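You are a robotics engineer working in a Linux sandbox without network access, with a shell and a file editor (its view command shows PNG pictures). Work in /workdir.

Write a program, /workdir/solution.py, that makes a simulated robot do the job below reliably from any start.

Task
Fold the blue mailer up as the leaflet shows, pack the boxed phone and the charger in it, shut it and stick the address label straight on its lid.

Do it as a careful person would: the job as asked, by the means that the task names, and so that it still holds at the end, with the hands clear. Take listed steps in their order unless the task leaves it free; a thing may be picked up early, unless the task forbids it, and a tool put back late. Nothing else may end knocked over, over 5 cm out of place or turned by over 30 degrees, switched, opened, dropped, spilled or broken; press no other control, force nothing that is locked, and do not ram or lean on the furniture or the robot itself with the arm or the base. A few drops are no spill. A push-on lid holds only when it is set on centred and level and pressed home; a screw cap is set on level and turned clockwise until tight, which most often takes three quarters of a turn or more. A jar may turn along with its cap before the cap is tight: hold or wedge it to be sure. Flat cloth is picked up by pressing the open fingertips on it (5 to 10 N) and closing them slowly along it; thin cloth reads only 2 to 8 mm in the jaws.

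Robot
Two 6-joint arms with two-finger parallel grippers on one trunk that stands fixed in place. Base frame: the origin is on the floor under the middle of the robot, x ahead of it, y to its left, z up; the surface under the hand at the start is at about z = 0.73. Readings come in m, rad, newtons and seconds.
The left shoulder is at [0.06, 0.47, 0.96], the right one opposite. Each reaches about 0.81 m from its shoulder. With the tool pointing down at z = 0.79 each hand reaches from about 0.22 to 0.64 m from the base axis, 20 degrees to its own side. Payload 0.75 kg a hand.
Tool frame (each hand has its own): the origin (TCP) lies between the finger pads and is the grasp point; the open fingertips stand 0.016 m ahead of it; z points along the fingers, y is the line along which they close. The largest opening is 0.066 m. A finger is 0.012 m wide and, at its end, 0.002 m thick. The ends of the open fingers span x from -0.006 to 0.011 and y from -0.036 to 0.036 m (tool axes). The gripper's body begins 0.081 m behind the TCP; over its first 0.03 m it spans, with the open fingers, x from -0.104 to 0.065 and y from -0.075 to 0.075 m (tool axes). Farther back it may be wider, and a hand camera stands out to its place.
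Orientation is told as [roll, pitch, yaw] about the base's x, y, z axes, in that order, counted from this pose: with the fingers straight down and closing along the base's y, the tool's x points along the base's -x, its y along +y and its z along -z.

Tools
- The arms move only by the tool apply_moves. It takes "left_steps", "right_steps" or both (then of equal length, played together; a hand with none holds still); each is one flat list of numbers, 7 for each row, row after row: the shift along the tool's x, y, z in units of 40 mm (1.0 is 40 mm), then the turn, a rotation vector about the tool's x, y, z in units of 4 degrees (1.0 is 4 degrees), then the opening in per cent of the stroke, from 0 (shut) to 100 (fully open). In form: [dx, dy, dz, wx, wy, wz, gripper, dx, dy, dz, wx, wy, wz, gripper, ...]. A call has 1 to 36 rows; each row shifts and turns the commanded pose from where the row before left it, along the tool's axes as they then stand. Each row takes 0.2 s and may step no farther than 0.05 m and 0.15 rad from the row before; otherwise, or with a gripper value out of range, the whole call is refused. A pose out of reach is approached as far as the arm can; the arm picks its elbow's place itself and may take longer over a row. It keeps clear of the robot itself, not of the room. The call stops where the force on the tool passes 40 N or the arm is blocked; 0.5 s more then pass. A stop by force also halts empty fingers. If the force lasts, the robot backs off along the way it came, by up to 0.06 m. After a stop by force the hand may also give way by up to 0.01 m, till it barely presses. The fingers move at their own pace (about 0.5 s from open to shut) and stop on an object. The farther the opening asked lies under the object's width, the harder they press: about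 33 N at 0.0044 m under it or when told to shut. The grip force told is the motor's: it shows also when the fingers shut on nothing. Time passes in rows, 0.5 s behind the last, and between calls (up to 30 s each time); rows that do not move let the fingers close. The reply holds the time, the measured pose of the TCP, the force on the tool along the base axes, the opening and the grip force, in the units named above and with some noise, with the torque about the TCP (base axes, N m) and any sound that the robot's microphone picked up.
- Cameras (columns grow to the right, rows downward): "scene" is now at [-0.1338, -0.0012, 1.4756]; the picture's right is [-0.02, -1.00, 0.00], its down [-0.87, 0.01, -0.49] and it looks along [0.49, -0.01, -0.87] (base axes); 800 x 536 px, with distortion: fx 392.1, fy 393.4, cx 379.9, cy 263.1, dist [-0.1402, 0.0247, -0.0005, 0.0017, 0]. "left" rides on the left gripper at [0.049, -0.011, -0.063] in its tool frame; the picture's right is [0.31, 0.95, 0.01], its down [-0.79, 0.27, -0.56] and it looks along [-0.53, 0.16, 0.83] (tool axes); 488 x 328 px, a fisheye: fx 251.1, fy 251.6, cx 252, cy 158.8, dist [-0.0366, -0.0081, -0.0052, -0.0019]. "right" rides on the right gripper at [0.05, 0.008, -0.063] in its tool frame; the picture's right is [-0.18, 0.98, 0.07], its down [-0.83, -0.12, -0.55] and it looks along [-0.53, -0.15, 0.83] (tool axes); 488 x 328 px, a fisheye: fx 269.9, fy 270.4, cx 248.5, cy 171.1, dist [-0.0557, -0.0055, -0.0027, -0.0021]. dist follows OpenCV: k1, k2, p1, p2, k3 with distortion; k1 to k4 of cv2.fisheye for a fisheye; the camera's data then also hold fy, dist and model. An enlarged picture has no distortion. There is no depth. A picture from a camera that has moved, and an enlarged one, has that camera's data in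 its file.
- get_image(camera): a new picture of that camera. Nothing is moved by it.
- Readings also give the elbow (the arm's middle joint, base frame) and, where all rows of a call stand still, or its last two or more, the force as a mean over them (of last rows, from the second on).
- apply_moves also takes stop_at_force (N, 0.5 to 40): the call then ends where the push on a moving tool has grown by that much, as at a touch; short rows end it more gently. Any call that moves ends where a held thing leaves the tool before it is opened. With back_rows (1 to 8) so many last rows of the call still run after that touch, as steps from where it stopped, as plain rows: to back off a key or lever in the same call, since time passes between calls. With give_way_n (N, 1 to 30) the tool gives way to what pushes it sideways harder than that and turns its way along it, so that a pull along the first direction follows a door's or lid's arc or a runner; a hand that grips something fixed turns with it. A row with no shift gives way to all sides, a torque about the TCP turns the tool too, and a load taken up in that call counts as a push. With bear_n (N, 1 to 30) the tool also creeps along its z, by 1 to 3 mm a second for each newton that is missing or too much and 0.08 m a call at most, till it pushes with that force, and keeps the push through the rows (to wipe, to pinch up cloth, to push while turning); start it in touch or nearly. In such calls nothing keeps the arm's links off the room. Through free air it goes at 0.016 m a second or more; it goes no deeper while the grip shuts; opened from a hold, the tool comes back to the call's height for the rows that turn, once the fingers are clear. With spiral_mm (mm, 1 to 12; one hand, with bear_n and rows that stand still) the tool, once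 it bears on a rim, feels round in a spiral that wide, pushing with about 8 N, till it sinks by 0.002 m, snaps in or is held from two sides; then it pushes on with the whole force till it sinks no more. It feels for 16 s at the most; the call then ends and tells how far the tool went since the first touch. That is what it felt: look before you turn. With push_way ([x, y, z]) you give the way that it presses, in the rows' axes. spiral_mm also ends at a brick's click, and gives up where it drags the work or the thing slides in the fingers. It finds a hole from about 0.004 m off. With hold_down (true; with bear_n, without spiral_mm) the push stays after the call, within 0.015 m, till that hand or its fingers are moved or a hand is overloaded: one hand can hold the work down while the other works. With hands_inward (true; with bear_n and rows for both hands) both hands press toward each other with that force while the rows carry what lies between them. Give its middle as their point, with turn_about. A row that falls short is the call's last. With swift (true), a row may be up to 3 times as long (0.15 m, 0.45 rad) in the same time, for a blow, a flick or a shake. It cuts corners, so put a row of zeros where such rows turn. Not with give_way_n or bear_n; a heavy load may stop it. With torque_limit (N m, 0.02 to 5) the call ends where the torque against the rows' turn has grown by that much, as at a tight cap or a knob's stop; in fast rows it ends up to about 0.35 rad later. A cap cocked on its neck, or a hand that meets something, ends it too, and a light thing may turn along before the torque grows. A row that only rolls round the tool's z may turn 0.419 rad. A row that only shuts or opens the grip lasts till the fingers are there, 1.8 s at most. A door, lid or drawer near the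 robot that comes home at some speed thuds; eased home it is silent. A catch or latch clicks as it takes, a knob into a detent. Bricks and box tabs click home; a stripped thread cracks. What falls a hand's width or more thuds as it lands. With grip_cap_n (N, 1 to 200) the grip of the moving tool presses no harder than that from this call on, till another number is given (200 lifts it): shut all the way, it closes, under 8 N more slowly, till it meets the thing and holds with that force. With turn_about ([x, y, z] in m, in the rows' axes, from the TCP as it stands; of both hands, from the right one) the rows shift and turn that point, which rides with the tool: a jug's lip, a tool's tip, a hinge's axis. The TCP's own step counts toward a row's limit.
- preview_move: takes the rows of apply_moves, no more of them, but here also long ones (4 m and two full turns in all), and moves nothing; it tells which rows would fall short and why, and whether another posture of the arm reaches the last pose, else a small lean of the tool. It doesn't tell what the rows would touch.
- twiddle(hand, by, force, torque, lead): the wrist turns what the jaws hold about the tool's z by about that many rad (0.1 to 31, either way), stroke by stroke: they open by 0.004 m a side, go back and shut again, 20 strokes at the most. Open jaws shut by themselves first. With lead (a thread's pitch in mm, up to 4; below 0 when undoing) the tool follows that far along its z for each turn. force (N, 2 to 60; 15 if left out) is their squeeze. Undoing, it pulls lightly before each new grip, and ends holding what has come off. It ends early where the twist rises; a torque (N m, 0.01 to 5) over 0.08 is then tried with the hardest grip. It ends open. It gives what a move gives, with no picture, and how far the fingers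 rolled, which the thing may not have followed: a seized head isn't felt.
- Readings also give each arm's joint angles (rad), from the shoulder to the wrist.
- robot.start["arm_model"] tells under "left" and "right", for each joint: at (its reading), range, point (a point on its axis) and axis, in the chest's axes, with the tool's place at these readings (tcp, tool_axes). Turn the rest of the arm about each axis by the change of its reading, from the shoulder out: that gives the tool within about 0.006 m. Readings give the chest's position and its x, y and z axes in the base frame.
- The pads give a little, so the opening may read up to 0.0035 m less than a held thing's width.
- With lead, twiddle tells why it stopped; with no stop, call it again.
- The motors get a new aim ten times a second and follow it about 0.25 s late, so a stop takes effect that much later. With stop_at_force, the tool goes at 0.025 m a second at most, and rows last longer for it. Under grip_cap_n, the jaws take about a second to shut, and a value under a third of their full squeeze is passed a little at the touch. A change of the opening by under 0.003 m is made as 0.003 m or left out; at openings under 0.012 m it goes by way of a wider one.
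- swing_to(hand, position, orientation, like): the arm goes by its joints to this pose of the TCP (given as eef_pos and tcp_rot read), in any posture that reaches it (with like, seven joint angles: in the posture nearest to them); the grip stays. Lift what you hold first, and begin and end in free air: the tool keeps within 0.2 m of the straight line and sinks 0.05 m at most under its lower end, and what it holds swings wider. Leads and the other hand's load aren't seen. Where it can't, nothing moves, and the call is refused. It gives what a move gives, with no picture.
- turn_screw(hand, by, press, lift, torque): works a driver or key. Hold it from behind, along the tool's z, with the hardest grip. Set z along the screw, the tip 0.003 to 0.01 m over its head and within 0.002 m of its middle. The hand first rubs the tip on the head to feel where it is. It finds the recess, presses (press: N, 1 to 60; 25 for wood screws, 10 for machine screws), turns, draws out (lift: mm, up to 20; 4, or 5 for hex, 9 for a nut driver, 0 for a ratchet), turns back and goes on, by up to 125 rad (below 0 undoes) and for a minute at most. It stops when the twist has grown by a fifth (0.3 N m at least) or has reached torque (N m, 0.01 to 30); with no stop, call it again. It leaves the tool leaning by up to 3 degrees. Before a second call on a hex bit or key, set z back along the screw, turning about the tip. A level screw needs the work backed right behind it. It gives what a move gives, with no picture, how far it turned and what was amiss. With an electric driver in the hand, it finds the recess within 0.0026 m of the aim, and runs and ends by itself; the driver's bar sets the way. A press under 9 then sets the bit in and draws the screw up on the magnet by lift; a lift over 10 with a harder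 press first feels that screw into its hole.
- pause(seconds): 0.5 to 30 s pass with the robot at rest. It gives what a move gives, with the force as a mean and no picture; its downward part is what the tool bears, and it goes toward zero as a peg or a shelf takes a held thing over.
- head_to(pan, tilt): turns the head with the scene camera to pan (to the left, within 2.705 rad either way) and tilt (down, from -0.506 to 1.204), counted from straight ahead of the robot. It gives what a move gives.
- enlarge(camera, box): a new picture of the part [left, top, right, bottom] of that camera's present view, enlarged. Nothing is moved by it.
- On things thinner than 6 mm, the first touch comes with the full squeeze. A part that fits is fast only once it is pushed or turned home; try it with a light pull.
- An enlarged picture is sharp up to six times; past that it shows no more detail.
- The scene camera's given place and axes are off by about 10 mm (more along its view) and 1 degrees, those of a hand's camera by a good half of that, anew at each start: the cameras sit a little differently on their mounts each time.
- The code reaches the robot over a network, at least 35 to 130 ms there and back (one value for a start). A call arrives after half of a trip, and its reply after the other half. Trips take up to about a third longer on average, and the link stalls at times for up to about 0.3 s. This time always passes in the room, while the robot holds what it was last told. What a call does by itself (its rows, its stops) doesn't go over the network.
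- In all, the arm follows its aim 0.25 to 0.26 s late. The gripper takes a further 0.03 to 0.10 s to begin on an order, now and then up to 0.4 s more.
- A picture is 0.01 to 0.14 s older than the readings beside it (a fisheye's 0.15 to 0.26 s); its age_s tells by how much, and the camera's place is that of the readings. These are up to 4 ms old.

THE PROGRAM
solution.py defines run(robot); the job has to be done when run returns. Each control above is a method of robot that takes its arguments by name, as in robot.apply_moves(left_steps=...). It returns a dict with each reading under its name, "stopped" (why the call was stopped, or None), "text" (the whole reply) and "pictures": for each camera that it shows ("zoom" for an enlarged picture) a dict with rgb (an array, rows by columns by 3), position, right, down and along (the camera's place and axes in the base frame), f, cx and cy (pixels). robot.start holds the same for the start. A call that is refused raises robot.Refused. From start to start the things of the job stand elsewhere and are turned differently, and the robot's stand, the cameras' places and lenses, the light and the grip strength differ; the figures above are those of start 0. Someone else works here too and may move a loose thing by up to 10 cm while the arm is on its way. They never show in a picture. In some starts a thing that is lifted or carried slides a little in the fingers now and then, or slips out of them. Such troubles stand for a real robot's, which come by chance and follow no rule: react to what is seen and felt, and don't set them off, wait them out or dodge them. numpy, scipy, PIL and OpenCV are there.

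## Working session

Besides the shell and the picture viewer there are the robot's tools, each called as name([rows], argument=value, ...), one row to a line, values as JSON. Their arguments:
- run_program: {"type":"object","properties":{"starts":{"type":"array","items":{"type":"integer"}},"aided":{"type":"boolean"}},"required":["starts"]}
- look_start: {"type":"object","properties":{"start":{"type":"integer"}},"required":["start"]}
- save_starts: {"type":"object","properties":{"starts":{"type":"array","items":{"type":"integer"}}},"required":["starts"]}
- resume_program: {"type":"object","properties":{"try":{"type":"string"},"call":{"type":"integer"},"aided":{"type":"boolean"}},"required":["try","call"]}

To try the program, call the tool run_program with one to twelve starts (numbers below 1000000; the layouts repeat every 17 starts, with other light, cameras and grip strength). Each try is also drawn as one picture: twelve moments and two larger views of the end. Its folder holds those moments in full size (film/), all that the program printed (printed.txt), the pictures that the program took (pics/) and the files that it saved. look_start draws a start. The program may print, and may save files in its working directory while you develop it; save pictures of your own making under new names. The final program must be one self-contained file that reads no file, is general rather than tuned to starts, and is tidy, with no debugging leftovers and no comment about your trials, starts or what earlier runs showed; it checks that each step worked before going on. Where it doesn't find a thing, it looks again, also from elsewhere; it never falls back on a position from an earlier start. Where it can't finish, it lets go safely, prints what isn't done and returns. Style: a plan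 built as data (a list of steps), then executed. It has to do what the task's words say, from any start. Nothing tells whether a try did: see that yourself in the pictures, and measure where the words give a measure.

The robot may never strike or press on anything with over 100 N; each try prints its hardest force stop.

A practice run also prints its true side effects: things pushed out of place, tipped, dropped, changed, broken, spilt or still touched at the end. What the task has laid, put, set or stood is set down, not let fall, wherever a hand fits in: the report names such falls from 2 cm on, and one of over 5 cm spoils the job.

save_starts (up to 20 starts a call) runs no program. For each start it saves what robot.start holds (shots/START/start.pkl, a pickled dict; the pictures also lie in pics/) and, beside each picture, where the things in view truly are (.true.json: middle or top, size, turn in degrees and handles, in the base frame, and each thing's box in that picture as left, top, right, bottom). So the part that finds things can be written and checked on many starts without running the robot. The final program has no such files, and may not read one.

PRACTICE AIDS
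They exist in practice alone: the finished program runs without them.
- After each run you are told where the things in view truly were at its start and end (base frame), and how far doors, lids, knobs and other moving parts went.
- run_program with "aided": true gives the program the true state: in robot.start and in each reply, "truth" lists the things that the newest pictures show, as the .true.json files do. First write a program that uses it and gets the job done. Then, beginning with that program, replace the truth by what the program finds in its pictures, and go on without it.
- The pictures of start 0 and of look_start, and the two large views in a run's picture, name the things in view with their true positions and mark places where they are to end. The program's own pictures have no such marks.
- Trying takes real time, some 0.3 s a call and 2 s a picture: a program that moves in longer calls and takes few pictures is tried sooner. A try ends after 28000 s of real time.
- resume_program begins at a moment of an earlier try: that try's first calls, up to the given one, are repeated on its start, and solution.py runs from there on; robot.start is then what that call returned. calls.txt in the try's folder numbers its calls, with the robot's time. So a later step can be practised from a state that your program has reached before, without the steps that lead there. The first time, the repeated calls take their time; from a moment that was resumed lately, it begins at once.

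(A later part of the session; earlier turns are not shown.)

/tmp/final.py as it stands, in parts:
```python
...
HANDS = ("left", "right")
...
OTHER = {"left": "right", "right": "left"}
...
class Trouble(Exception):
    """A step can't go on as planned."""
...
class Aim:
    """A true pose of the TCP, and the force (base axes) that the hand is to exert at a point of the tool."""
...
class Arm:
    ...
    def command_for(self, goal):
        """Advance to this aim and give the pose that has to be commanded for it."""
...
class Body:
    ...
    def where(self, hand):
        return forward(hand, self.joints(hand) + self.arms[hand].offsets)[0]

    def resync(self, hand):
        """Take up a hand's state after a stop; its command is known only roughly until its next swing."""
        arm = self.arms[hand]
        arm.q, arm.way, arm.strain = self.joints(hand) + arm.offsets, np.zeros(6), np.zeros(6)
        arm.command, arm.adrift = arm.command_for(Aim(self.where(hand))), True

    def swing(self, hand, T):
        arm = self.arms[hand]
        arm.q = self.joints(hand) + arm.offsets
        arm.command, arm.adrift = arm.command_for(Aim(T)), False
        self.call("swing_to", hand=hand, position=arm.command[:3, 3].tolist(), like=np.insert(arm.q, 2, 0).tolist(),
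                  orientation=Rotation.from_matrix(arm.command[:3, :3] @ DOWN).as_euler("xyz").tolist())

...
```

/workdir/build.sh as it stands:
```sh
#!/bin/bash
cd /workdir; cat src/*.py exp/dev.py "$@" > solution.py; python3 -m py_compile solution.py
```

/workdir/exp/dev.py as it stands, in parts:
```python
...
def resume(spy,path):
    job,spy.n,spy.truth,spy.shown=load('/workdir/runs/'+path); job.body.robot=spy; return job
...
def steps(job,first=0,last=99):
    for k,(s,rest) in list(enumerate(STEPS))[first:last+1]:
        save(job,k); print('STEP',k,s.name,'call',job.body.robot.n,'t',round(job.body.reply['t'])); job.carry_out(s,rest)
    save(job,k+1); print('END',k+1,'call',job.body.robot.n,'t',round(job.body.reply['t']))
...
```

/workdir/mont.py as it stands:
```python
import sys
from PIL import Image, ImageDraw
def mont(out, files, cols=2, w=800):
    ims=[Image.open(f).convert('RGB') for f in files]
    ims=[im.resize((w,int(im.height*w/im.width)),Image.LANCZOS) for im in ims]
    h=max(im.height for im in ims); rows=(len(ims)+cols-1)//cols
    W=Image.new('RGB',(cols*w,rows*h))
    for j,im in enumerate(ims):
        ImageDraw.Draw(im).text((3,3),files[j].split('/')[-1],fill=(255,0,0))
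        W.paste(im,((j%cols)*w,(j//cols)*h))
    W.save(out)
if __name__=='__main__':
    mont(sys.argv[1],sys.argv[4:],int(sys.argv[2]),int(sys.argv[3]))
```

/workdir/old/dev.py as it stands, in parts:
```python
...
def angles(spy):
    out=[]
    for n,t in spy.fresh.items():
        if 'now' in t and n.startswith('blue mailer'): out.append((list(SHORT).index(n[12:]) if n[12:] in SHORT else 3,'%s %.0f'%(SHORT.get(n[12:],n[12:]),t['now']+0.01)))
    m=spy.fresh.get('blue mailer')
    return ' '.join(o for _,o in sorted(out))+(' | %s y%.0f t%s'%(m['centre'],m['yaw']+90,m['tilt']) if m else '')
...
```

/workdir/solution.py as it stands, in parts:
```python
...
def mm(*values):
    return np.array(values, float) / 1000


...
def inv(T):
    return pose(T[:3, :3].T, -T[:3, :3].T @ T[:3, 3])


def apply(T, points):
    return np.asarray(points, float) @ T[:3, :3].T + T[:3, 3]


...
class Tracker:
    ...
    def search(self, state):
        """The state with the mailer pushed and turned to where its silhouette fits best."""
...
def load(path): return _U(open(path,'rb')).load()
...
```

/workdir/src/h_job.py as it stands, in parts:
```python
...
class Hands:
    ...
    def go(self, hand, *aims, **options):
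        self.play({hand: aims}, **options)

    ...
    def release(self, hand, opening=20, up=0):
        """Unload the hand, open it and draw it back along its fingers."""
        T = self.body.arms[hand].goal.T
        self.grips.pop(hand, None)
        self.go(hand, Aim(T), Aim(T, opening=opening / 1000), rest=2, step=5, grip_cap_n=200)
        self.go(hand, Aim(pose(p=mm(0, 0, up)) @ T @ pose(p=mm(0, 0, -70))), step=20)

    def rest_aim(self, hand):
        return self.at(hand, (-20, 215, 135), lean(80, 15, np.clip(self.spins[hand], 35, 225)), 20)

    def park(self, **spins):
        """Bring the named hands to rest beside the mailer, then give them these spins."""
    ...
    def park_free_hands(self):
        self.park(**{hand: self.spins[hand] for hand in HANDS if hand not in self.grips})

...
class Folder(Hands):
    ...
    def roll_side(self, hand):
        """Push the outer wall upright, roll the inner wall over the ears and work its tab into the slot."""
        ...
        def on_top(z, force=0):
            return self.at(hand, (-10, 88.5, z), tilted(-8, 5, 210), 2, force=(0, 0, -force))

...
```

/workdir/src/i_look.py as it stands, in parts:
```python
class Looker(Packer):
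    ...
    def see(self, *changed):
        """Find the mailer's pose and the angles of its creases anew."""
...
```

```bash
cd /workdir && python3 mont.py /tmp/m.png 3 520 runs/098_start123/pics/{310_left,362_left,406_left,361_zoom,363_right,405_zoom}.png; python3 - <<'EOF'
import sys; sys.argv=['x']
exec(open('/workdir/solution.py').read())
import glob
for f in sorted(glob.glob('runs/098_start123/see_*.pkl'))+['runs/096_start123/see_256.pkl','runs/096_start123/see_262.pkl','runs/096_start123/see_277.pkl']:
    d=load(f); T=inv(d['box'])@d['hands']['left'][0]
    print(f, apply(T,mm(2,0,16))*1000, T[:3,2], d['hands']['left'][1], d['A'].get('front'), d['A'].get('back'))
import re
for r in sorted(glob.glob('runs/090_start*')):
    txt=open(r+'/out.txt').read(); n=int(re.search(r'STEP 12 .* call (\d+)',txt)[1]); m=int(re.search(r'STEP 13 .* call (\d+)',txt)[1])
    d=load(r+'/see_%03d.pkl'%n); e=load(r+'/see_%03d.pkl'%m); T=inv(d['box'])@d['hands']['left'][0]
    l=re.search(r'roll_side R.*ro(89|90|91) (rt\d+)',txt)
    print(r, apply(T,mm(2,0,16))*1000, 'F',d['A'].get('front'),'->',e['A'].get('front'),'B', d['A'].get('back'),'->',e['A'].get('back'), l and l[2])
EOF
```

```text
runs/098_start123/see_259.pkl [ 2.  89.6  3.5] [ 0.4  0.  -0.9] 0.0019 85.2 92.7
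runs/098_start123/see_420.pkl [ 3.3 88.9  3.3] [ 0.4  0.  -0.9] 0.0019 85.0 91.9
runs/096_start123/see_256.pkl [11.1 89.9  2.8] [ 0.4 -0.  -0.9] 0.0019 81.9 88.6
runs/096_start123/see_262.pkl [ 7.5 88.9  2.8] [ 0.4 -0.  -0.9] 0.0019 81.9 88.7
runs/096_start123/see_277.pkl [ 7.2 88.1  3.2] [ 0.4  0.  -0.9] 0.0019 88.4 88.6
runs/090_start105 [ 8.1 89.1  4.9] F 84.1 -> 88.4 B 88.1 -> 88.1 rt80
runs/090_start107 [10.3 89.6  3.4] F 84.8 -> 88.5 B 88.3 -> 88.3 rt89
runs/090_start109 [ 7.6 89.4  3.8] F 83.3 -> 88.4 B 86.5 -> 86.6 rt90
runs/090_start114 [ 8.5 88.9  3.8] F 83.3 -> 88.4 B 88.2 -> 88.2 rt85
runs/090_start115 [10.9 90.3  5. ] F 86.3 -> 88.5 B 88.2 -> 88.3 rt91
runs/090_start116 [ 7.4 88.1  2.3] F 83.0 -> 88.4 B 87.6 -> 87.2 rt70
runs/090_start117 [ 9.5 87.5  2.3] F 85.1 -> 88.5 B 88.8 -> 88.8 rt92
runs/090_start118 [12.7 90.5  3.4] F 84.5 -> 88.4 B 87.9 -> 87.9 rt82
runs/090_start119 [11.2 90.4  4.8] F 85.0 -> 88.5 B 89.1 -> 89.0 rt86
runs/090_start120 [ 9.4 89.2  2.4] F 85.1 -> 88.5 B 86.6 -> 86.6 rt76
runs/090_start121 [10.8 89.5  5. ] F 84.8 -> 88.4 B 88.7 -> 88.7 rt89
runs/090_start122 [12.2 89.5  3.8] F 84.7 -> 88.4 B 89.4 -> 89.1 rt85
```

View /tmp/m.png

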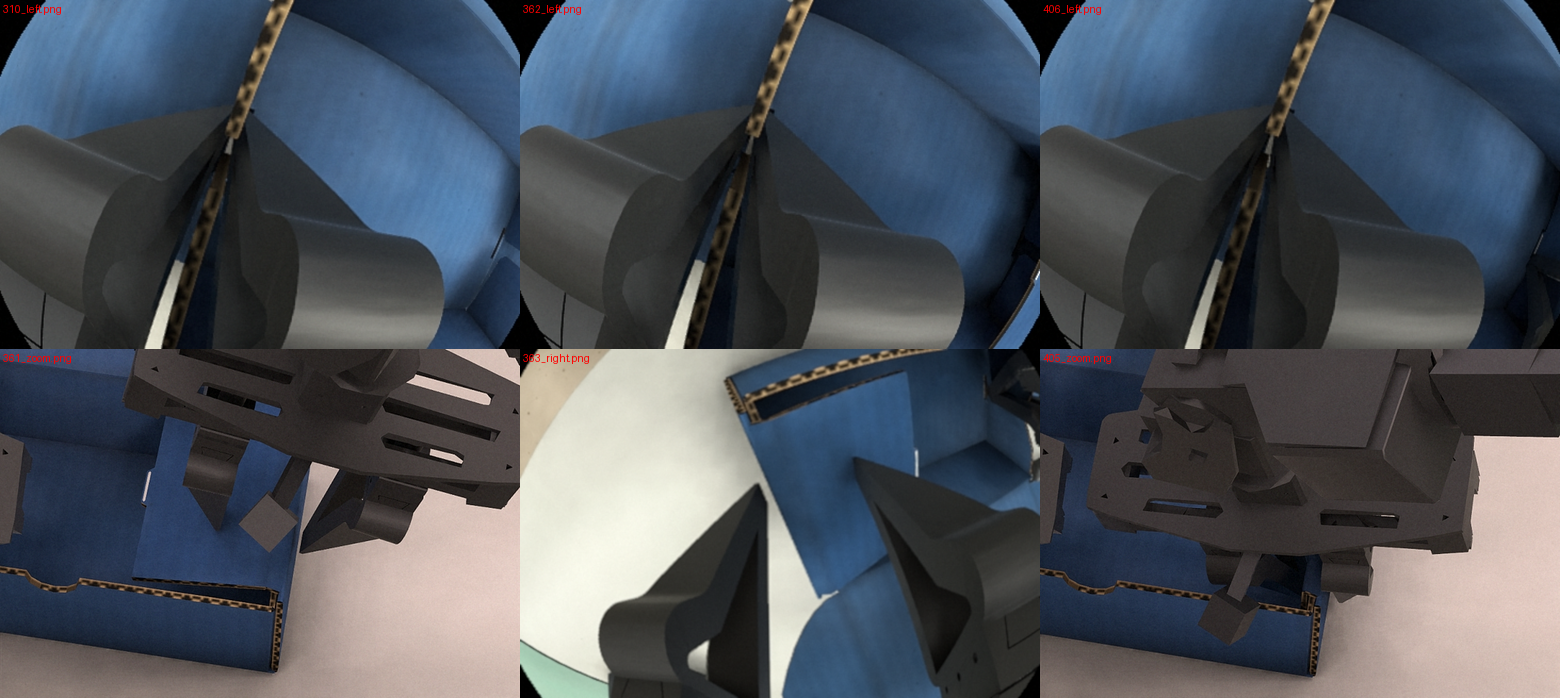

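```bash
cd /workdir
./ed <<'EOF'
sub('h','''    def on_wing(self, hand, wing, back, lid, rise=0):''','''    def free_ears(self, hand):
        """Open the jaws a little but keep the floor down: an ear that can't settle props a rolled wall up."""
        aim = self.body.arms[hand].goal
        if self.grips.get(hand) == "side" and self.angles[hand + " inner"] < 170:
            self.grips[hand] = "floor"
            self.go(hand, Aim(aim.T, aim.force, aim.at, 0.008), rest=2)

    def on_wing(self, hand, wing, back, lid, rise=0):''')
sub('h','''            if caught:
                break
''','''            if caught:
                break
            if self.body.clicks == clicks:
                self.free_ears(OTHER[hand])
''')
sub('h','''        for _ in range(3):
            caught''','''        for _ in range(4):
            caught''')
EOF
cat > exp/r.py <<'EOF'
def main(robot):
    job=resume(robot,'096_start123/ck_12.pkl'); robot.n=257
    job.body.reply=robot.start
    for h in HANDS: job.body.resync(h)
    job.body.arms['left'].adrift=False
    job.body.swing('right',job.rest_aim('right').T)
    job.see('right outer')
    job.roll_side('right')
    job.park_free_hands()
    job.see('right outer','right inner')
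EOF
./build.sh exp/truth.py exp/r.py
```

```text
(no output)
```

resume_program(try="095_start123", call=257, aided=true)

```text
start 123: the program ran to its end; ended at 772 s after 19 calls; force stops 0; side effects: post box left side is still touched; picture: runs/099_start123/film.png
truly, at the start (base frame, m): blue mailer middle [0.355, -0.042, 0.727], turned -88.0 degrees; boxed phone middle [0.532, 0.398, 0.734], turned 56.0 degrees; blue mailer inside top [0.359, -0.042, 0.728], turned -88.0 degrees; charger middle [0.443, 0.217, 0.734], turned -104.0 degrees; address label middle [0.49, -0.326, 0.801], turned -93.0 degrees; blue mailer right outer wall middle [0.36, -0.165, 0.727], turned to -0.0 degrees (shut 90.0, open 0.0); blue mailer right front ear middle [0.28, -0.158, 0.727], turned to -0.0 degrees (shut 90.0, open 0.0); blue mailer right wall top middle [0.361, -0.198, 0.727], turned to -0.0 degrees (shut 90.0, open 0.0); blue mailer front wall middle [0.275, -0.045, 0.727], turned to 0.0 degrees (shut 90.0, open 0.0); blue mailer right inner wall middle [0.363, -0.23, 0.727], turned to -0.0 degrees (shut 90.0, open 0.0); blue mailer right back ear middle [0.439, -0.151, 0.727], turned to 0.0 degrees (shut 90.0, open 0.0); blue mailer back wall middle [0.436, -0.039, 0.727], turned to -0.0 degrees (shut 90.0, open 0.0); blue mailer left inner wall middle [0.348, 0.146, 0.727], turned to -0.0 degrees (shut 90.0, open 0.0); blue mailer left wall top middle [0.349, 0.114, 0.727], turned to -0.0 degrees (shut 90.0, open 0.0); blue mailer right lid wing middle [0.52, -0.139, 0.727], turned to 0.0 degrees (shut 90.0, open 0.0); blue mailer left front ear middle [0.271, 0.067, 0.727], turned to -0.0 degrees (shut 90.0, open 0.0)
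truly, at the end (base frame, m): blue mailer middle [0.363, 0.035, 0.727], turned -100.0 degrees; boxed phone middle [0.532, 0.398, 0.734], turned 56.0 degrees; blue mailer inside top [0.367, 0.035, 0.728], turned -100.0 degrees; charger middle [0.541, 0.249, 0.734], turned -103.0 degrees; address label middle [0.49, -0.326, 0.801], turned -93.0 degrees; blue mailer left front ear middle [0.349, 0.129, 0.757], turned to 90.8 degrees (shut 90.0, open 0.0); blue mailer left outer wall middle [0.386, 0.156, 0.727], turned to -0.0 degrees (shut 90.0, open 0.0); blue mailer left back ear middle [0.414, 0.117, 0.759], turned to 90.2 degrees (shut 90.0, open 0.0); blue mailer left wall top middle [0.392, 0.189, 0.727], turned to 0.2 degrees (shut 90.0, open 0.0); blue mailer left inner wall middle [0.397, 0.22, 0.727], turned to -0.0 degrees (shut 90.0, open 0.0); blue mailer front wall middle [0.31, 0.045, 0.756], turned to 85.0 degrees (shut 90.0, open 0.0); blue mailer back wall middle [0.42, 0.025, 0.756], turned to 78.0 degrees (shut 90.0, open 0.0); blue mailer left lid wing middle [0.482, 0.119, 0.818], turned to 2.2 degrees (shut 90.0, open 0.0); blue mailer right wall top middle [0.34, -0.092, 0.777], turned to 35.1 degrees (shut 90.0, open 0.0); blue mailer right inner wall middle [0.344, -0.066, 0.791], turned to 70.6 degrees (shut 90.0, open 0.0); blue mailer lid middle [0.463, 0.017, 0.817], turned to -37.6 degrees (shut 90.0, open 0.0)
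truly, parts that move: blue mailer right outer wall turns from 90 (shut) to 0 (open) degrees: -0 at the start, -0 to 90.5 on the way, 51.8 at the end; blue mailer right front ear turns from 90 (shut) to 0 (open) degrees: -0 at the start, -0 to 92.1 on the way, 88.5 at the end; blue mailer right wall top turns from 90 (shut) to 0 (open) degrees: -0 at the start, -0 to 64.8 on the way, 35.1 at the end; blue mailer front wall turns from 90 (shut) to 0 (open) degrees: 0 at the start, 0 to 85.2 on the way, 85 at the end; blue mailer right inner wall turns from 90 (shut) to 0 (open) degrees: -0 at the start, -0 to 118.5 on the way, 70.6 at the end; blue mailer right back ear turns from 90 (shut) to 0 (open) degrees: 0 at the start, 0 to 94.2 on the way, 89.7 at the end; blue mailer back wall turns from 90 (shut) to 0 (open) degrees: -0 at the start, -0 to 92.7 on the way, 78 at the end; blue mailer left inner wall turns from 90 (shut) to 0 (open) degrees: -0 at the start, -0 to -0 on the way, -0 at the end
```

```bash
cd /workdir && cat runs/099_start123/out.txt | cut -c1-200
```

```text
#259 SEE t731 m0.001 box(373 40 y-9.6) err(8 5 -0.3) B94/93 lbe96/91 ro40 |  F85 B93 box(365 36 727 y-9 t0) ch(541 249 734 y-103 t0)
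#260 roll_side R[-19 -183 33] e[1 -1 -2] F[-2 -4 2] g0.0 | rfe88 ro40
#262 roll_side R[-10 -83 20] e[-2 -1 -1] F[2 8 -1] g12.6 | rfe91 rbe91 ro91 rt65 ri114
#263 roll_side R[-9 -92 7] e[-3 -2 -4] F[-1 -2 2] g23.9 | rt62
#264 roll_side R[-9 -91 9] e[-2 -1 -3] F[-1 0 -5] g8.2 | ri118 box(366 35 729 y-9 t1)
#265 roll_side R[-12 -90 4] e[-5 0 -12] F[4 13 5] g8.4 | box(364 36 727 y-10 t0)
#266 free_ears L[1 89 2] e[-1 1 0] F[2 -2 12] g8.4 |
#267 roll_side R[-13 -91 4] e[-6 -1 -12] F[5 15 6] g8.4 | B91
#268 roll_side R[-14 -91 4] e[-6 -1 -12] F[3 12 7] g8.4 |
#269 roll_side R[-13 -91 4] e[-6 -1 -12] F[5 14 7] g8.4 |
#270 release R[-6 -86 21] e[0 4 4] F[0 0 -2] g24.4 | rt53 ri111
#271 release R[-20 -89 86] e[0 1 2] F[0 -2 -3] g24.4 | B78 rfe89 rbe88 ro52 rt35 ri71
#272 roll_side R[-9 -89 66] e[1 -1 -1] F[1 2 3] g2.5 | rbe85 ro50 rt38 ri80
#273 bear R[-9 -88 65] e[1 1 1] F[1 1 18] g2.7 | rbe89 ro52
#274 roll_side R[-9 -89 82] e[1 0 2] F[0 0 -3] g2.5 | rt35 ri71
#275 park | L-38
#276 SEE t771 m0.000 box(371 40 y-10.4) err(8 5 -0.1) B79/78 L-40/-38 lbe96/90 ro51 ri102/106 | 
```

```bash
cd /workdir && cp old/src_095/h_job.py src/h_job.py
python3 - <<'EOF'
import sys; sys.argv=['x']
exec(open('/workdir/solution.py').read())
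import glob,re
for r in sorted(glob.glob('runs/08[0-9]_start*')+glob.glob('runs/09[0-6]_start*')):
    try:
        j=load(r+'/ck_12.pkl')[0]; txt=open(r+'/out.txt').read(); n=int(re.search(r'STEP 12 .* call (\d+)',txt)[1]); d=load(r+'/see_%03d.pkl'%n)
    except Exception as e: continue
    l=re.search(r'roll_side R.*ro(89|90|91) (rt\d+)',txt); s=txt[txt.index('STEP 12'):]; s=s[:s.index('STEP 13')] if 'STEP 13' in s else s
    print(r[5:],'B %.1f/%s F %.1f/%s'%(j.angles['back'],d['A'].get('back'),j.angles['front'],d['A'].get('front')),l and l[2],re.findall(r'roll_side R\[\S+ \S+ (\d+)\].* g[789]\.\d \|.*?(rt\d+)',s))
EOF
cat > exp/r.py <<'EOF'
def main(robot):
    job=resume(robot,'096_start123/ck_12.pkl'); robot.n=257
    job.body.reply=robot.start
    for h in HANDS: job.body.resync(h)
    job.body.swing('right',job.rest_aim('right').T)
    job.see('right outer')
    job.release('left')
    job.roll_side('right')
    job.park_free_hands()
    job.see('right outer','right inner')
EOF
./build.sh exp/truth.py exp/r.py
```

```text
081_start0 B 90.7/89.0 F 83.9/83.8 rt73 [('9', 'rt69'), ('6', 'rt81'), ('5', 'rt83')]
081_start18 B 89.9/88.5 F 82.5/82.3 rt70 [('9', 'rt69'), ('6', 'rt81'), ('5', 'rt85')]
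081_start19 B 90.6/88.6 F 86.4/86.3 rt89 [('16', 'rt69'), ('13', 'rt81'), ('12', 'rt84')]
081_start21 B 89.6/88.3 F 83.9/82.6 rt80 [('16', 'rt70'), ('14', 'rt81'), ('12', 'rt83')]
081_start22 B 91.4/89.1 F 83.9/83.8 rt76 [('11', 'rt70'), ('9', 'rt81'), ('7', 'rt83')]
081_start23 B 89.4/88.9 F 83.7/83.4 rt88 [('18', 'rt70'), ('16', 'rt81'), ('14', 'rt83')]
081_start25 B 89.9/88.5 F 85.3/85.0 rt92 [('16', 'rt70'), ('14', 'rt81'), ('13', 'rt83')]
081_start28 B 88.8/87.9 F 83.5/83.1 rt81 [('11', 'rt70'), ('9', 'rt80'), ('7', 'rt82')]
081_start30 B 90.3/89.1 F 83.6/83.0 rt83 [('14', 'rt70'), ('12', 'rt80'), ('10', 'rt82')]
081_start32 B 90.1/87.7 F 86.2/85.9 rt90 [('15', 'rt70'), ('13', 'rt85'), ('11', 'rt94')]
085_start24 B 90.5/88.0 F 84.6/85.1 rt93 [('16', 'rt69'), ('14', 'rt83'), ('13', 'rt87')]
085_start27 B 90.4/89.3 F 85.2/85.0 rt90 [('17', 'rt70'), ('15', 'rt82'), ('14', 'rt85')]
085_start35 B 89.6/87.0 F 84.7/84.7 rt90 [('17', 'rt69'), ('15', 'rt81'), ('13', 'rt83')]
085_start38 B 90.3/88.1 F 84.8/85.0 rt86 [('13', 'rt69'), ('12', 'rt81'), ('10', 'rt84')]
085_start39 B 91.2/90.7 F 85.2/85.3 rt80 [('15', 'rt69'), ('13', 'rt81'), ('12', 'rt84')]
085_start44 B 90.5/89.3 F 85.3/85.2 rt81 [('13', 'rt70'), ('11', 'rt81'), ('9', 'rt83')]
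085_start64 B 90.0/88.7 F 85.7/85.6 rt91 [('17', 'rt69'), ('15', 'rt81'), ('13', 'rt85')]
085_start81 B 90.7/88.6 F 85.0/84.5 rt86 [('19', 'rt70'), ('17', 'rt81'), ('15', 'rt85')]
085_start83 B 89.5/88.3 F 84.5/84.0 rt88 [('13', 'rt69'), ('11', 'rt80'), ('10', 'rt82')]
085_start91 B 89.7/88.6 F 85.5/85.3 rt92 [('15', 'rt69'), ('13', 'rt81'), ('11', 'rt83')]
090_start105 B 90.2/88.1 F 84.0/84.1 rt80 [('14', 'rt70'), ('12', 'rt80'), ('10', 'rt83')]
090_start107 B 90.3/88.3 F 84.8/84.8 rt89 [('17', 'rt70'), ('16', 'rt84'), ('14', 'rt89')]
090_start109 B 88.4/86.5 F 82.8/83.3 rt90 [('17', 'rt71'), ('14', 'rt82'), ('12', 'rt84')]
090_start114 B 89.5/88.2 F 83.9/83.3 rt85 [('15', 'rt69'), ('13', 'rt81'), ('11', 'rt84')]
090_start115 B 90.1/88.2 F 86.1/86.3 rt91 [('17', 'rt70'), ('15', 'rt84'), ('14', 'rt89')]
090_start116 B 89.5/87.6 F 83.5/83.0 rt70 [('4', 'rt80'), ('4', 'rt81')]
090_start117 B 91.0/88.8 F 85.8/85.1 rt92 [('15', 'rt70'), ('13', 'rt81'), ('11', 'rt84')]
090_start118 B 89.6/87.9 F 84.4/84.5 rt82 [('11', 'rt69'), ('9', 'rt81'), ('7', 'rt83')]
090_start119 B 91.3/89.1 F 85.0/85.0 rt86 [('14', 'rt70'), ('12', 'rt81'), ('10', 'rt83')]
090_start120 B 87.7/86.6 F 85.4/85.1 rt76 [('13', 'rt69'), ('8', 'rt80'), ('6', 'rt83')]
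090_start121 B 90.6/88.7 F 84.9/84.8 rt89 [('16', 'rt70'), ('14', 'rt81'), ('12', 'rt83')]
090_start122 B 90.8/89.4 F 84.6/84.7 rt85 [('13', 'rt70'), ('10', 'rt81'), ('8', 'rt83')]
096_start123 B 90.2/88.7 F 82.1/81.9 rt76 [('12', 'rt69'), ('8', 'rt75'), ('6', 'rt78'), ('4', 'rt80')]
```

resume_program(try="095_start123", call=257, aided=true)

```text
start 123: the program ran to its end; ended at 762 s after 13 calls; force stops 0; side effects: post box is still touched; post box left side is still touched; picture: runs/100_start123/film.png
truly, at the start (base frame, m): blue mailer middle [0.355, -0.042, 0.727], turned -88.0 degrees; boxed phone middle [0.532, 0.398, 0.734], turned 56.0 degrees; blue mailer inside top [0.359, -0.042, 0.728], turned -88.0 degrees; charger middle [0.443, 0.217, 0.734], turned -104.0 degrees; address label middle [0.49, -0.326, 0.801], turned -93.0 degrees; blue mailer right outer wall middle [0.36, -0.165, 0.727], turned to -0.0 degrees (shut 90.0, open 0.0); blue mailer right front ear middle [0.28, -0.158, 0.727], turned to -0.0 degrees (shut 90.0, open 0.0); blue mailer right wall top middle [0.361, -0.198, 0.727], turned to -0.0 degrees (shut 90.0, open 0.0); blue mailer front wall middle [0.275, -0.045, 0.727], turned to 0.0 degrees (shut 90.0, open 0.0); blue mailer right inner wall middle [0.363, -0.23, 0.727], turned to -0.0 degrees (shut 90.0, open 0.0); blue mailer right back ear middle [0.439, -0.151, 0.727], turned to 0.0 degrees (shut 90.0, open 0.0); blue mailer back wall middle [0.436, -0.039, 0.727], turned to -0.0 degrees (shut 90.0, open 0.0); blue mailer left inner wall middle [0.348, 0.146, 0.727], turned to -0.0 degrees (shut 90.0, open 0.0); blue mailer left wall top middle [0.349, 0.114, 0.727], turned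 to -0.0 degrees (shut 90.0, open 0.0); blue mailer right lid wing middle [0.52, -0.139, 0.727], turned to 0.0 degrees (shut 90.0, open 0.0); blue mailer left front ear middle [0.271, 0.067, 0.727], turned to -0.0 degrees (shut 90.0, open 0.0)
truly, at the end (base frame, m): blue mailer middle [0.357, 0.049, 0.727], turned -98.0 degrees; boxed phone middle [0.532, 0.398, 0.734], turned 56.0 degrees; blue mailer inside top [0.361, 0.048, 0.728], turned -98.0 degrees; charger middle [0.541, 0.249, 0.734], turned -103.0 degrees; address label middle [0.49, -0.326, 0.801], turned -93.0 degrees; blue mailer left back ear middle [0.407, 0.132, 0.76], turned to 90.9 degrees (shut 90.0, open 0.0); blue mailer left outer wall middle [0.375, 0.17, 0.727], turned to -0.0 degrees (shut 90.0, open 0.0); blue mailer left front ear middle [0.337, 0.144, 0.758], turned to 85.1 degrees (shut 90.0, open 0.0); blue mailer right lid wing middle [0.446, -0.069, 0.817], turned to 7.3 degrees (shut 90.0, open 0.0); blue mailer left wall top middle [0.38, 0.203, 0.727], turned to 0.2 degrees (shut 90.0, open 0.0); blue mailer back wall middle [0.416, 0.04, 0.755], turned to 73.8 degrees (shut 90.0, open 0.0); blue mailer front wall middle [0.302, 0.057, 0.756], turned to 81.7 degrees (shut 90.0, open 0.0); blue mailer left inner wall middle [0.385, 0.235, 0.727], turned to -0.0 degrees (shut 90.0, open 0.0); blue mailer right inner wall middle [0.332, -0.115, 0.787], turned to 1.3 degrees (shut 90.0, open 0.0); blue mailer right back ear middle [0.381, -0.046, 0.76], turned to 89.1 degrees (shut 90.0, open 0.0); blue mailer left lid wing middle [0.478, 0.135, 0.815], turned to 2.2 degrees (shut 90.0, open 0.0)
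truly, parts that move: blue mailer right outer wall turns from 90 (shut) to 0 (open) degrees: -0 at the start, -0 to 39 on the way, 39 at the end; blue mailer right front ear turns from 90 (shut) to 0 (open) degrees: -0 at the start, -0 to 87.9 on the way, 87.9 at the end; blue mailer right wall top turns from 90 (shut) to 0 (open) degrees: -0 at the start, -0 to 1.4 on the way, 1.2 at the end; blue mailer front wall turns from 90 (shut) to 0 (open) degrees: 0 at the start, 0 to 85.2 on the way, 81.7 at the end; blue mailer right inner wall turns from 90 (shut) to 0 (open) degrees: -0 at the start, -0 to 1.4 on the way, 1.3 at the end; blue mailer right back ear turns from 90 (shut) to 0 (open) degrees: 0 at the start, 0 to 89.1 on the way, 89.1 at the end; blue mailer back wall turns from 90 (shut) to 0 (open) degrees: -0 at the start, -0 to 92.7 on the way, 73.8 at the end; blue mailer left inner wall turns from 90 (shut) to 0 (open) degrees: -0 at the start, -0 to -0 on the way, -0 at the end
```

```bash
cd /workdir && cat runs/100_start123/out.txt | cut -c1-200
```

```text
#259 SEE t731 m0.001 box(373 40 y-9.6) err(8 5 -0.3) F85/85 B94/93 lbe96/91 ro40 |  F85 B93 box(365 36 727 y-9 t0) ch(541 249 734 y-103 t0)
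#260 release L[1 87 2] e[-1 -1 0] F[3 -5 11] g19.1 | B78 box(365 40 727 y-10 t0)
#261 release L[-38 98 45] e[-9 10 -21] F[3 -3 -3] g19.9 | F82 B76 box(356 48 727 y-8 t0)
#262 park | lfe85 rfe88 ro39
#265 clamp_ears L[9 91 9] e[-1 2 -1] F[-3 4 2] g41.2 |
#266 clamp_ears L[8 93 3] e[-2 3 -1] F[-7 5 19] g41.2 |
#268 pinch_wing R[90 -153 145] e[-2 -1 -2] F[1 1 2] g44.3 |
#269 pinch_wing R[84 -108 116] e[1 0 0] F[-4 -3 2] g44.3 | B74 rbe89 rw7
#270 pinch_wing R[79 -110 120] e[1 0 1] F[4 3 -3] g0.0 |
Traceback (most recent call last):
  File "solution.py", line 2247, in run
    try: main(Spy(robot))
         ~~~~^^^^^^^^^^^^
  File "solution.py", line 2289, in main
    job.roll_side('right')
    ~~~~~~~~~~~~~^^^^^^^^^
  File "solution.py", line 1448, in roll_side
    self.hold_side(OTHER[hand])
    ~~~~~~~~~~~~~~^^^^^^^^^^^^^
  File "solution.py", line 1121, in hold_side
    self.clamp_ears(hand)
    ~~~~~~~~~~~~~~~^^^^^^
  File "solution.py", line 1133, in clamp_ears
    self.pinch_wing(other, 35)
    ~~~~~~~~~~~~~~~^^^^^^^^^^^
  File "solution.py", line 1158, in pinch_wing
    self.gripped(hand, "wing")
    ~~~~~~~~~~~~^^^^^^^^^^^^^^
  File "solution.py", line 1044, in gripped
    raise Trouble(f"the {hand} hand has no hold on the {what}")
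<run_path>.Trouble: the right hand has no hold on the wing
```

```bash
cd /workdir && diff -rq src old/src_095; ./ed <<'EOF'
sub('h','''    def miss(self, hand):
        goal =''','''    def clicked(self, since):
        return self.body.clicks > since

    def miss(self, hand):
        goal =''')
sub('h','''        self.park(**{hand: 180})
        outer, roll =''','''        if self.angles["back"] > 92:
            raise Trouble("the back wall leans into the side wall's way")
        self.park(**{hand: 180})
        outer, roll =''')
sub('h','''        for _ in range(3):
            caught = self.body.clicks > clicks
''','''        for _ in range(4):
            caught = self.clicked(clicks)
''')
sub('h','''        self.go(hand, on_top(64), on_top(80), step=6)
''','''        self.go(hand, on_top(64), on_top(80), step=6)
        if not self.clicked(clicks):
            raise Trouble("the tab hasn't clicked home")
''')
sub('j','''    def miss(self, hand):
        return np.zeros(3)''','''    def clicked(self, since):
        return True

    def miss(self, hand):
        return np.zeros(3)''')
EOF
cat > exp/r.py <<'EOF'
def main(robot):
    job=resume(robot,'096_start123/ck_12.pkl'); robot.n=257
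    job.body.reply=robot.start
    for h in HANDS: job.body.resync(h)
    a=job.body.arms['left']; a.command=a.command_for(Aim(job.body.where('left'),(0,0,-12)))
    job.body.swing('right',job.rest_aim('right').T)
    job.see('right outer')
    if HIDE: job.angles['back']=90
    steps(job,12,12)
HIDE=False
EOF
./build.sh exp/truth.py exp/r.py
```

```text
(no output)
```

resume_program(try="095_start123", call=257, aided=true)

```text
start 123: the program ran to its end; ended at 822 s after 35 calls; force stops 0; side effects: post box is still touched; post box left back ear is still touched; post box left side is still touched; picture: runs/101_start123/film.png
truly, at the start (base frame, m): blue mailer middle [0.355, -0.042, 0.727], turned -88.0 degrees; boxed phone middle [0.532, 0.398, 0.734], turned 56.0 degrees; blue mailer inside top [0.359, -0.042, 0.728], turned -88.0 degrees; charger middle [0.443, 0.217, 0.734], turned -104.0 degrees; address label middle [0.49, -0.326, 0.801], turned -93.0 degrees; blue mailer right outer wall middle [0.36, -0.165, 0.727], turned to -0.0 degrees (shut 90.0, open 0.0); blue mailer right front ear middle [0.28, -0.158, 0.727], turned to -0.0 degrees (shut 90.0, open 0.0); blue mailer right wall top middle [0.361, -0.198, 0.727], turned to -0.0 degrees (shut 90.0, open 0.0); blue mailer front wall middle [0.275, -0.045, 0.727], turned to 0.0 degrees (shut 90.0, open 0.0); blue mailer right inner wall middle [0.363, -0.23, 0.727], turned to -0.0 degrees (shut 90.0, open 0.0); blue mailer right back ear middle [0.439, -0.151, 0.727], turned to 0.0 degrees (shut 90.0, open 0.0); blue mailer back wall middle [0.436, -0.039, 0.727], turned to -0.0 degrees (shut 90.0, open 0.0); blue mailer left inner wall middle [0.348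, 0.146, 0.727], turned to -0.0 degrees (shut 90.0, open 0.0); blue mailer left wall top middle [0.349, 0.114, 0.727], turned to -0.0 degrees (shut 90.0, open 0.0); blue mailer right lid wing middle [0.52, -0.139, 0.727], turned to 0.0 degrees (shut 90.0, open 0.0); blue mailer left front ear middle [0.271, 0.067, 0.727], turned to -0.0 degrees (shut 90.0, open 0.0)
truly, at the end (base frame, m): blue mailer middle [0.367, 0.037, 0.727], turned -98.0 degrees; boxed phone middle [0.532, 0.398, 0.734], turned 56.0 degrees; blue mailer inside top [0.371, 0.036, 0.729], turned -98.0 degrees; charger middle [0.541, 0.249, 0.734], turned -103.0 degrees; address label middle [0.49, -0.326, 0.801], turned -93.0 degrees; blue mailer left back ear middle [0.41, 0.122, 0.756], turned to 87.1 degrees (shut 90.0, open 0.0); blue mailer left front ear middle [0.351, 0.131, 0.756], turned to 86.8 degrees (shut 90.0, open 0.0); blue mailer left outer wall middle [0.385, 0.158, 0.727], turned to 0.0 degrees (shut 90.0, open 0.0); blue mailer left wall top middle [0.39, 0.191, 0.727], turned to 0.2 degrees (shut 90.0, open 0.0); blue mailer left inner wall middle [0.395, 0.223, 0.727], turned to -0.0 degrees (shut 90.0, open 0.0); blue mailer back wall middle [0.419, 0.029, 0.757], turned to 88.7 degrees (shut 90.0, open 0.0); blue mailer front wall middle [0.315, 0.044, 0.756], turned to 88.5 degrees (shut 90.0, open 0.0); blue mailer left lid wing middle [0.464, 0.127, 0.827], turned to 2.2 degrees (shut 90.0, open 0.0); blue mailer lid middle [0.449, 0.025, 0.826], turned to -35.5 degrees (shut 90.0, open 0.0); blue mailer right wall top middle [0.354, -0.053, 0.786], turned to 94.3 degrees (shut 90.0, open 0.0); blue mailer right lid wing middle [0.431, -0.077, 0.828], turned to 8.7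 degrees (shut 90.0, open 0.0)
truly, parts that move: blue mailer right outer wall turns from 90 (shut) to 0 (open) degrees: -0 at the start, -0 to 90.1 on the way, 89.5 at the end; blue mailer right front ear turns from 90 (shut) to 0 (open) degrees: -0 at the start, -0 to 91.1 on the way, 89.6 at the end; blue mailer right wall top turns from 90 (shut) to 0 (open) degrees: -0 at the start, -0 to 96.8 on the way, 94.3 at the end; blue mailer front wall turns from 90 (shut) to 0 (open) degrees: 0 at the start, 0 to 88.5 on the way, 88.5 at the end; blue mailer right inner wall turns from 90 (shut) to 0 (open) degrees: -0 at the start, -0 to 110.8 on the way, 85 at the end; blue mailer right back ear turns from 90 (shut) to 0 (open) degrees: 0 at the start, 0 to 94.7 on the way, 89.5 at the end; blue mailer back wall turns from 90 (shut) to 0 (open) degrees: -0 at the start, -0 to 92.7 on the way, 88.7 at the end; blue mailer left inner wall turns from 90 (shut) to 0 (open) degrees: -0 at the start, -0 to -0 on the way, -0 at the end
```

```bash
cd /workdir && cat runs/101_start123/out.txt | cut -c1-200
```

```text
#259 SEE t731 m0.001 box(373 40 y-9.6) err(8 5 -0.3) F85/85 B94/93 lbe96/91 ro40 |  F85 B93 box(365 36 727 y-9 t0) ch(541 249 734 y-103 t0)
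STEP 12 roll and lock the right side wall call 259 t 731
roll and lock the right side wall: the back wall leans into the side wall's way
#260 release L[1 89 3] e[-1 1 0] F[0 1 -4] g15.8 | B78
#261 release L[-28 90 66] e[0 2 0] F[3 -3 -3] g15.8 |
#262 park | rfe88 rbe89 ro40
#264 SEE t740 m0.001 box(373 42 y-9.2) err(8 5 -0.0) B79/78 lbe92/91 ro39/40 ri4/3 rw-1/8 | 
#265 park |
#266 clamp_ears L[10 91 9] e[0 1 -1] F[-3 3 2] g40.7 |
#267 clamp_ears L[9 93 3] e[-2 4 -1] F[-7 3 18] g40.5 |
#269 pinch_wing R[126 -150 136] e[0 0 0] F[-5 -3 1] g42.8 |
#270 pinch_wing R[114 -109 102] e[1 -1 0] F[-4 -4 2] g42.8 |
#271 pinch_wing R[107 -108 111] e[1 0 1] F[5 5 -4] g1.9 | L-37 rw22
#272 clamp_ears R[91 -109 116] e[1 0 1] F[6 5 -4] g1.9 | B88 L-35 rw9
#273 clamp_ears L[9 92 3] e[-1 3 -1] F[-3 2 21] g7.8 | lbe87
#274 clamp_ears L[10 91 3] e[-1 1 -1] F[-2 0 14] g2.1 | lfe87
#275 release R[90 -111 115] e[0 0 2] F[3 3 -3] g19.7 |
#276 release R[105 -168 152] e[-2 -1 1] F[4 3 -2] g19.7 |
#278 park |
#279 roll_side R[-19 -184 34] e[1 -2 -1] F[-2 -3 2] g0.0 |
#281 roll_side R[-11 -78 25] e[-2 3 5] F[-2 3 6] g18.3 | rfe91 rbe92 ro90 rt83 ri82
#282 roll_side R[-8 -86 14] e[-1 4 3] F[-1 2 6] g25.2 | rfe89 rbe89 rt86 ri79
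#283 roll_side R[-7 -90 13] e[0 0 1] F[-1 -5 -2] g8.2 | rt69 ri111 box(367 37 727 y-8 t0)
   TEXT 284 heard: click
#284 roll_side R[-6 -91 11] e[1 -1 -5] F[5 11 12] g8.4 | rt81 ri100
#285 roll_side R[-7 -91 9] e[1 -1 -7] F[8 15 9] g8.4 | F87 rt83 ri98
#286 release R[-3 -87 21] e[3 3 5] F[1 2 -2] g24.1 |
#287 release R[-20 -90 88] e[1 0 4] F[0 0 -2] g24.1 |
#288 roll_side R[-11 -90 67] e[-1 -2 0] F[1 3 3] g1.3 |
#289 bear R[-11 -91 62] e[-1 -2 -2] F[-2 -3 20] g0.6 | rt94 ri85
#290 roll_side R[-9 -89 83] e[1 0 3] F[-1 -1 -2] g1.3 |
#291 park |
#292 SEE t821 m0.000 box(375 42 y-8.5) err(8 5 -0.1) F89/88 B90/89 lfe93/87 lbe92/87 ro89 ri65 rw-1/9 | 
END 13 call 292 t 822
```

```bash
cd /workdir && sed -i 's/^HIDE=False/HIDE=True/' exp/r.py && ./build.sh exp/truth.py exp/r.py
```

```text
(no output)
```

resume_program(try="095_start123", call=257, aided=true)

```text
start 123: the program ran to its end; ended at 954 s after 86 calls; force stops 0; side effects: post box is still touched; post box left back ear is still touched; post box left side is still touched; picture: runs/102_start123/film.png
truly, at the start (base frame, m): blue mailer middle [0.355, -0.042, 0.727], turned -88.0 degrees; boxed phone middle [0.532, 0.398, 0.734], turned 56.0 degrees; blue mailer inside top [0.359, -0.042, 0.728], turned -88.0 degrees; charger middle [0.443, 0.217, 0.734], turned -104.0 degrees; address label middle [0.49, -0.326, 0.801], turned -93.0 degrees; blue mailer right outer wall middle [0.36, -0.165, 0.727], turned to -0.0 degrees (shut 90.0, open 0.0); blue mailer right front ear middle [0.28, -0.158, 0.727], turned to -0.0 degrees (shut 90.0, open 0.0); blue mailer right wall top middle [0.361, -0.198, 0.727], turned to -0.0 degrees (shut 90.0, open 0.0); blue mailer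 front wall middle [0.275, -0.045, 0.727], turned to 0.0 degrees (shut 90.0, open 0.0); blue mailer right inner wall middle [0.363, -0.23, 0.727], turned to -0.0 degrees (shut 90.0, open 0.0); blue mailer right back ear middle [0.439, -0.151, 0.727], turned to 0.0 degrees (shut 90.0, open 0.0); blue mailer back wall middle [0.436, -0.039, 0.727], turned to -0.0 degrees (shut 90.0, open 0.0); blue mailer left inner wall middle [0.348, 0.146, 0.727], turned to -0.0 degrees (shut 90.0, open 0.0); blue mailer left wall top middle [0.349, 0.114, 0.727], turned to -0.0 degrees (shut 90.0, open 0.0); blue mailer right lid wing middle [0.52, -0.139, 0.727], turned to 0.0 degrees (shut 90.0, open 0.0); blue mailer left front ear middle [0.271, 0.067, 0.727], turned to -0.0 degrees (shut 90.0, open 0.0)
truly, at the end (base frame, m): blue mailer middle [0.368, 0.033, 0.727], turned -98.0 degrees; boxed phone middle [0.532, 0.398, 0.734], turned 56.0 degrees; blue mailer inside top [0.372, 0.032, 0.728], turned -98.0 degrees; charger middle [0.541, 0.249, 0.734], turned -103.0 degrees; address label middle [0.49, -0.326, 0.801], turned -93.0 degrees; blue mailer left front ear middle [0.352, 0.128, 0.756], turned to 86.6 degrees (shut 90.0, open 0.0); blue mailer left back ear middle [0.411, 0.119, 0.756], turned to 87.0 degrees (shut 90.0, open 0.0); blue mailer left outer wall middle [0.386, 0.155, 0.727], turned to -0.0 degrees (shut 90.0, open 0.0); blue mailer left wall top middle [0.391, 0.187, 0.727], turned to 0.2 degrees (shut 90.0, open 0.0); blue mailer left inner wall middle [0.396, 0.219, 0.727], turned to -0.0 degrees (shut 90.0, open 0.0); blue mailer front wall middle [0.317, 0.041, 0.756], turned to 88.5 degrees (shut 90.0, open 0.0); blue mailer back wall middle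 [0.421, 0.025, 0.757], turned to 87.6 degrees (shut 90.0, open 0.0); blue mailer left lid wing middle [0.466, 0.123, 0.827], turned to 2.1 degrees (shut 90.0, open 0.0); blue mailer lid middle [0.451, 0.021, 0.826], turned to -34.3 degrees (shut 90.0, open 0.0); blue mailer right wall top middle [0.355, -0.056, 0.786], turned to 93.6 degrees (shut 90.0, open 0.0); blue mailer right lid wing middle [0.434, -0.081, 0.828], turned to 9.2 degrees (shut 90.0, open 0.0)
truly, parts that move: blue mailer right outer wall turns from 90 (shut) to 0 (open) degrees: -0 at the start, -0 to 90.5 on the way, 89.5 at the end; blue mailer right front ear turns from 90 (shut) to 0 (open) degrees: -0 at the start, -0 to 92.6 on the way, 89.4 at the end; blue mailer right wall top turns from 90 (shut) to 0 (open) degrees: -0 at the start, -0 to 94.9 on the way, 93.6 at the end; blue mailer front wall turns from 90 (shut) to 0 (open) degrees: 0 at the start, 0 to 88.5 on the way, 88.5 at the end; blue mailer right inner wall turns from 90 (shut) to 0 (open) degrees: -0 at the start, -0 to 121 on the way, 85.7 at the end; blue mailer right back ear turns from 90 (shut) to 0 (open) degrees: 0 at the start, 0 to 93.7 on the way, 89.4 at the end; blue mailer back wall turns from 90 (shut) to 0 (open) degrees: -0 at the start, -0 to 92.7 on the way, 87.6 at the end; blue mailer left inner wall turns from 90 (shut) to 0 (open) degrees: -0 at the start, -0 to -0 on the way, -0 at the end
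```

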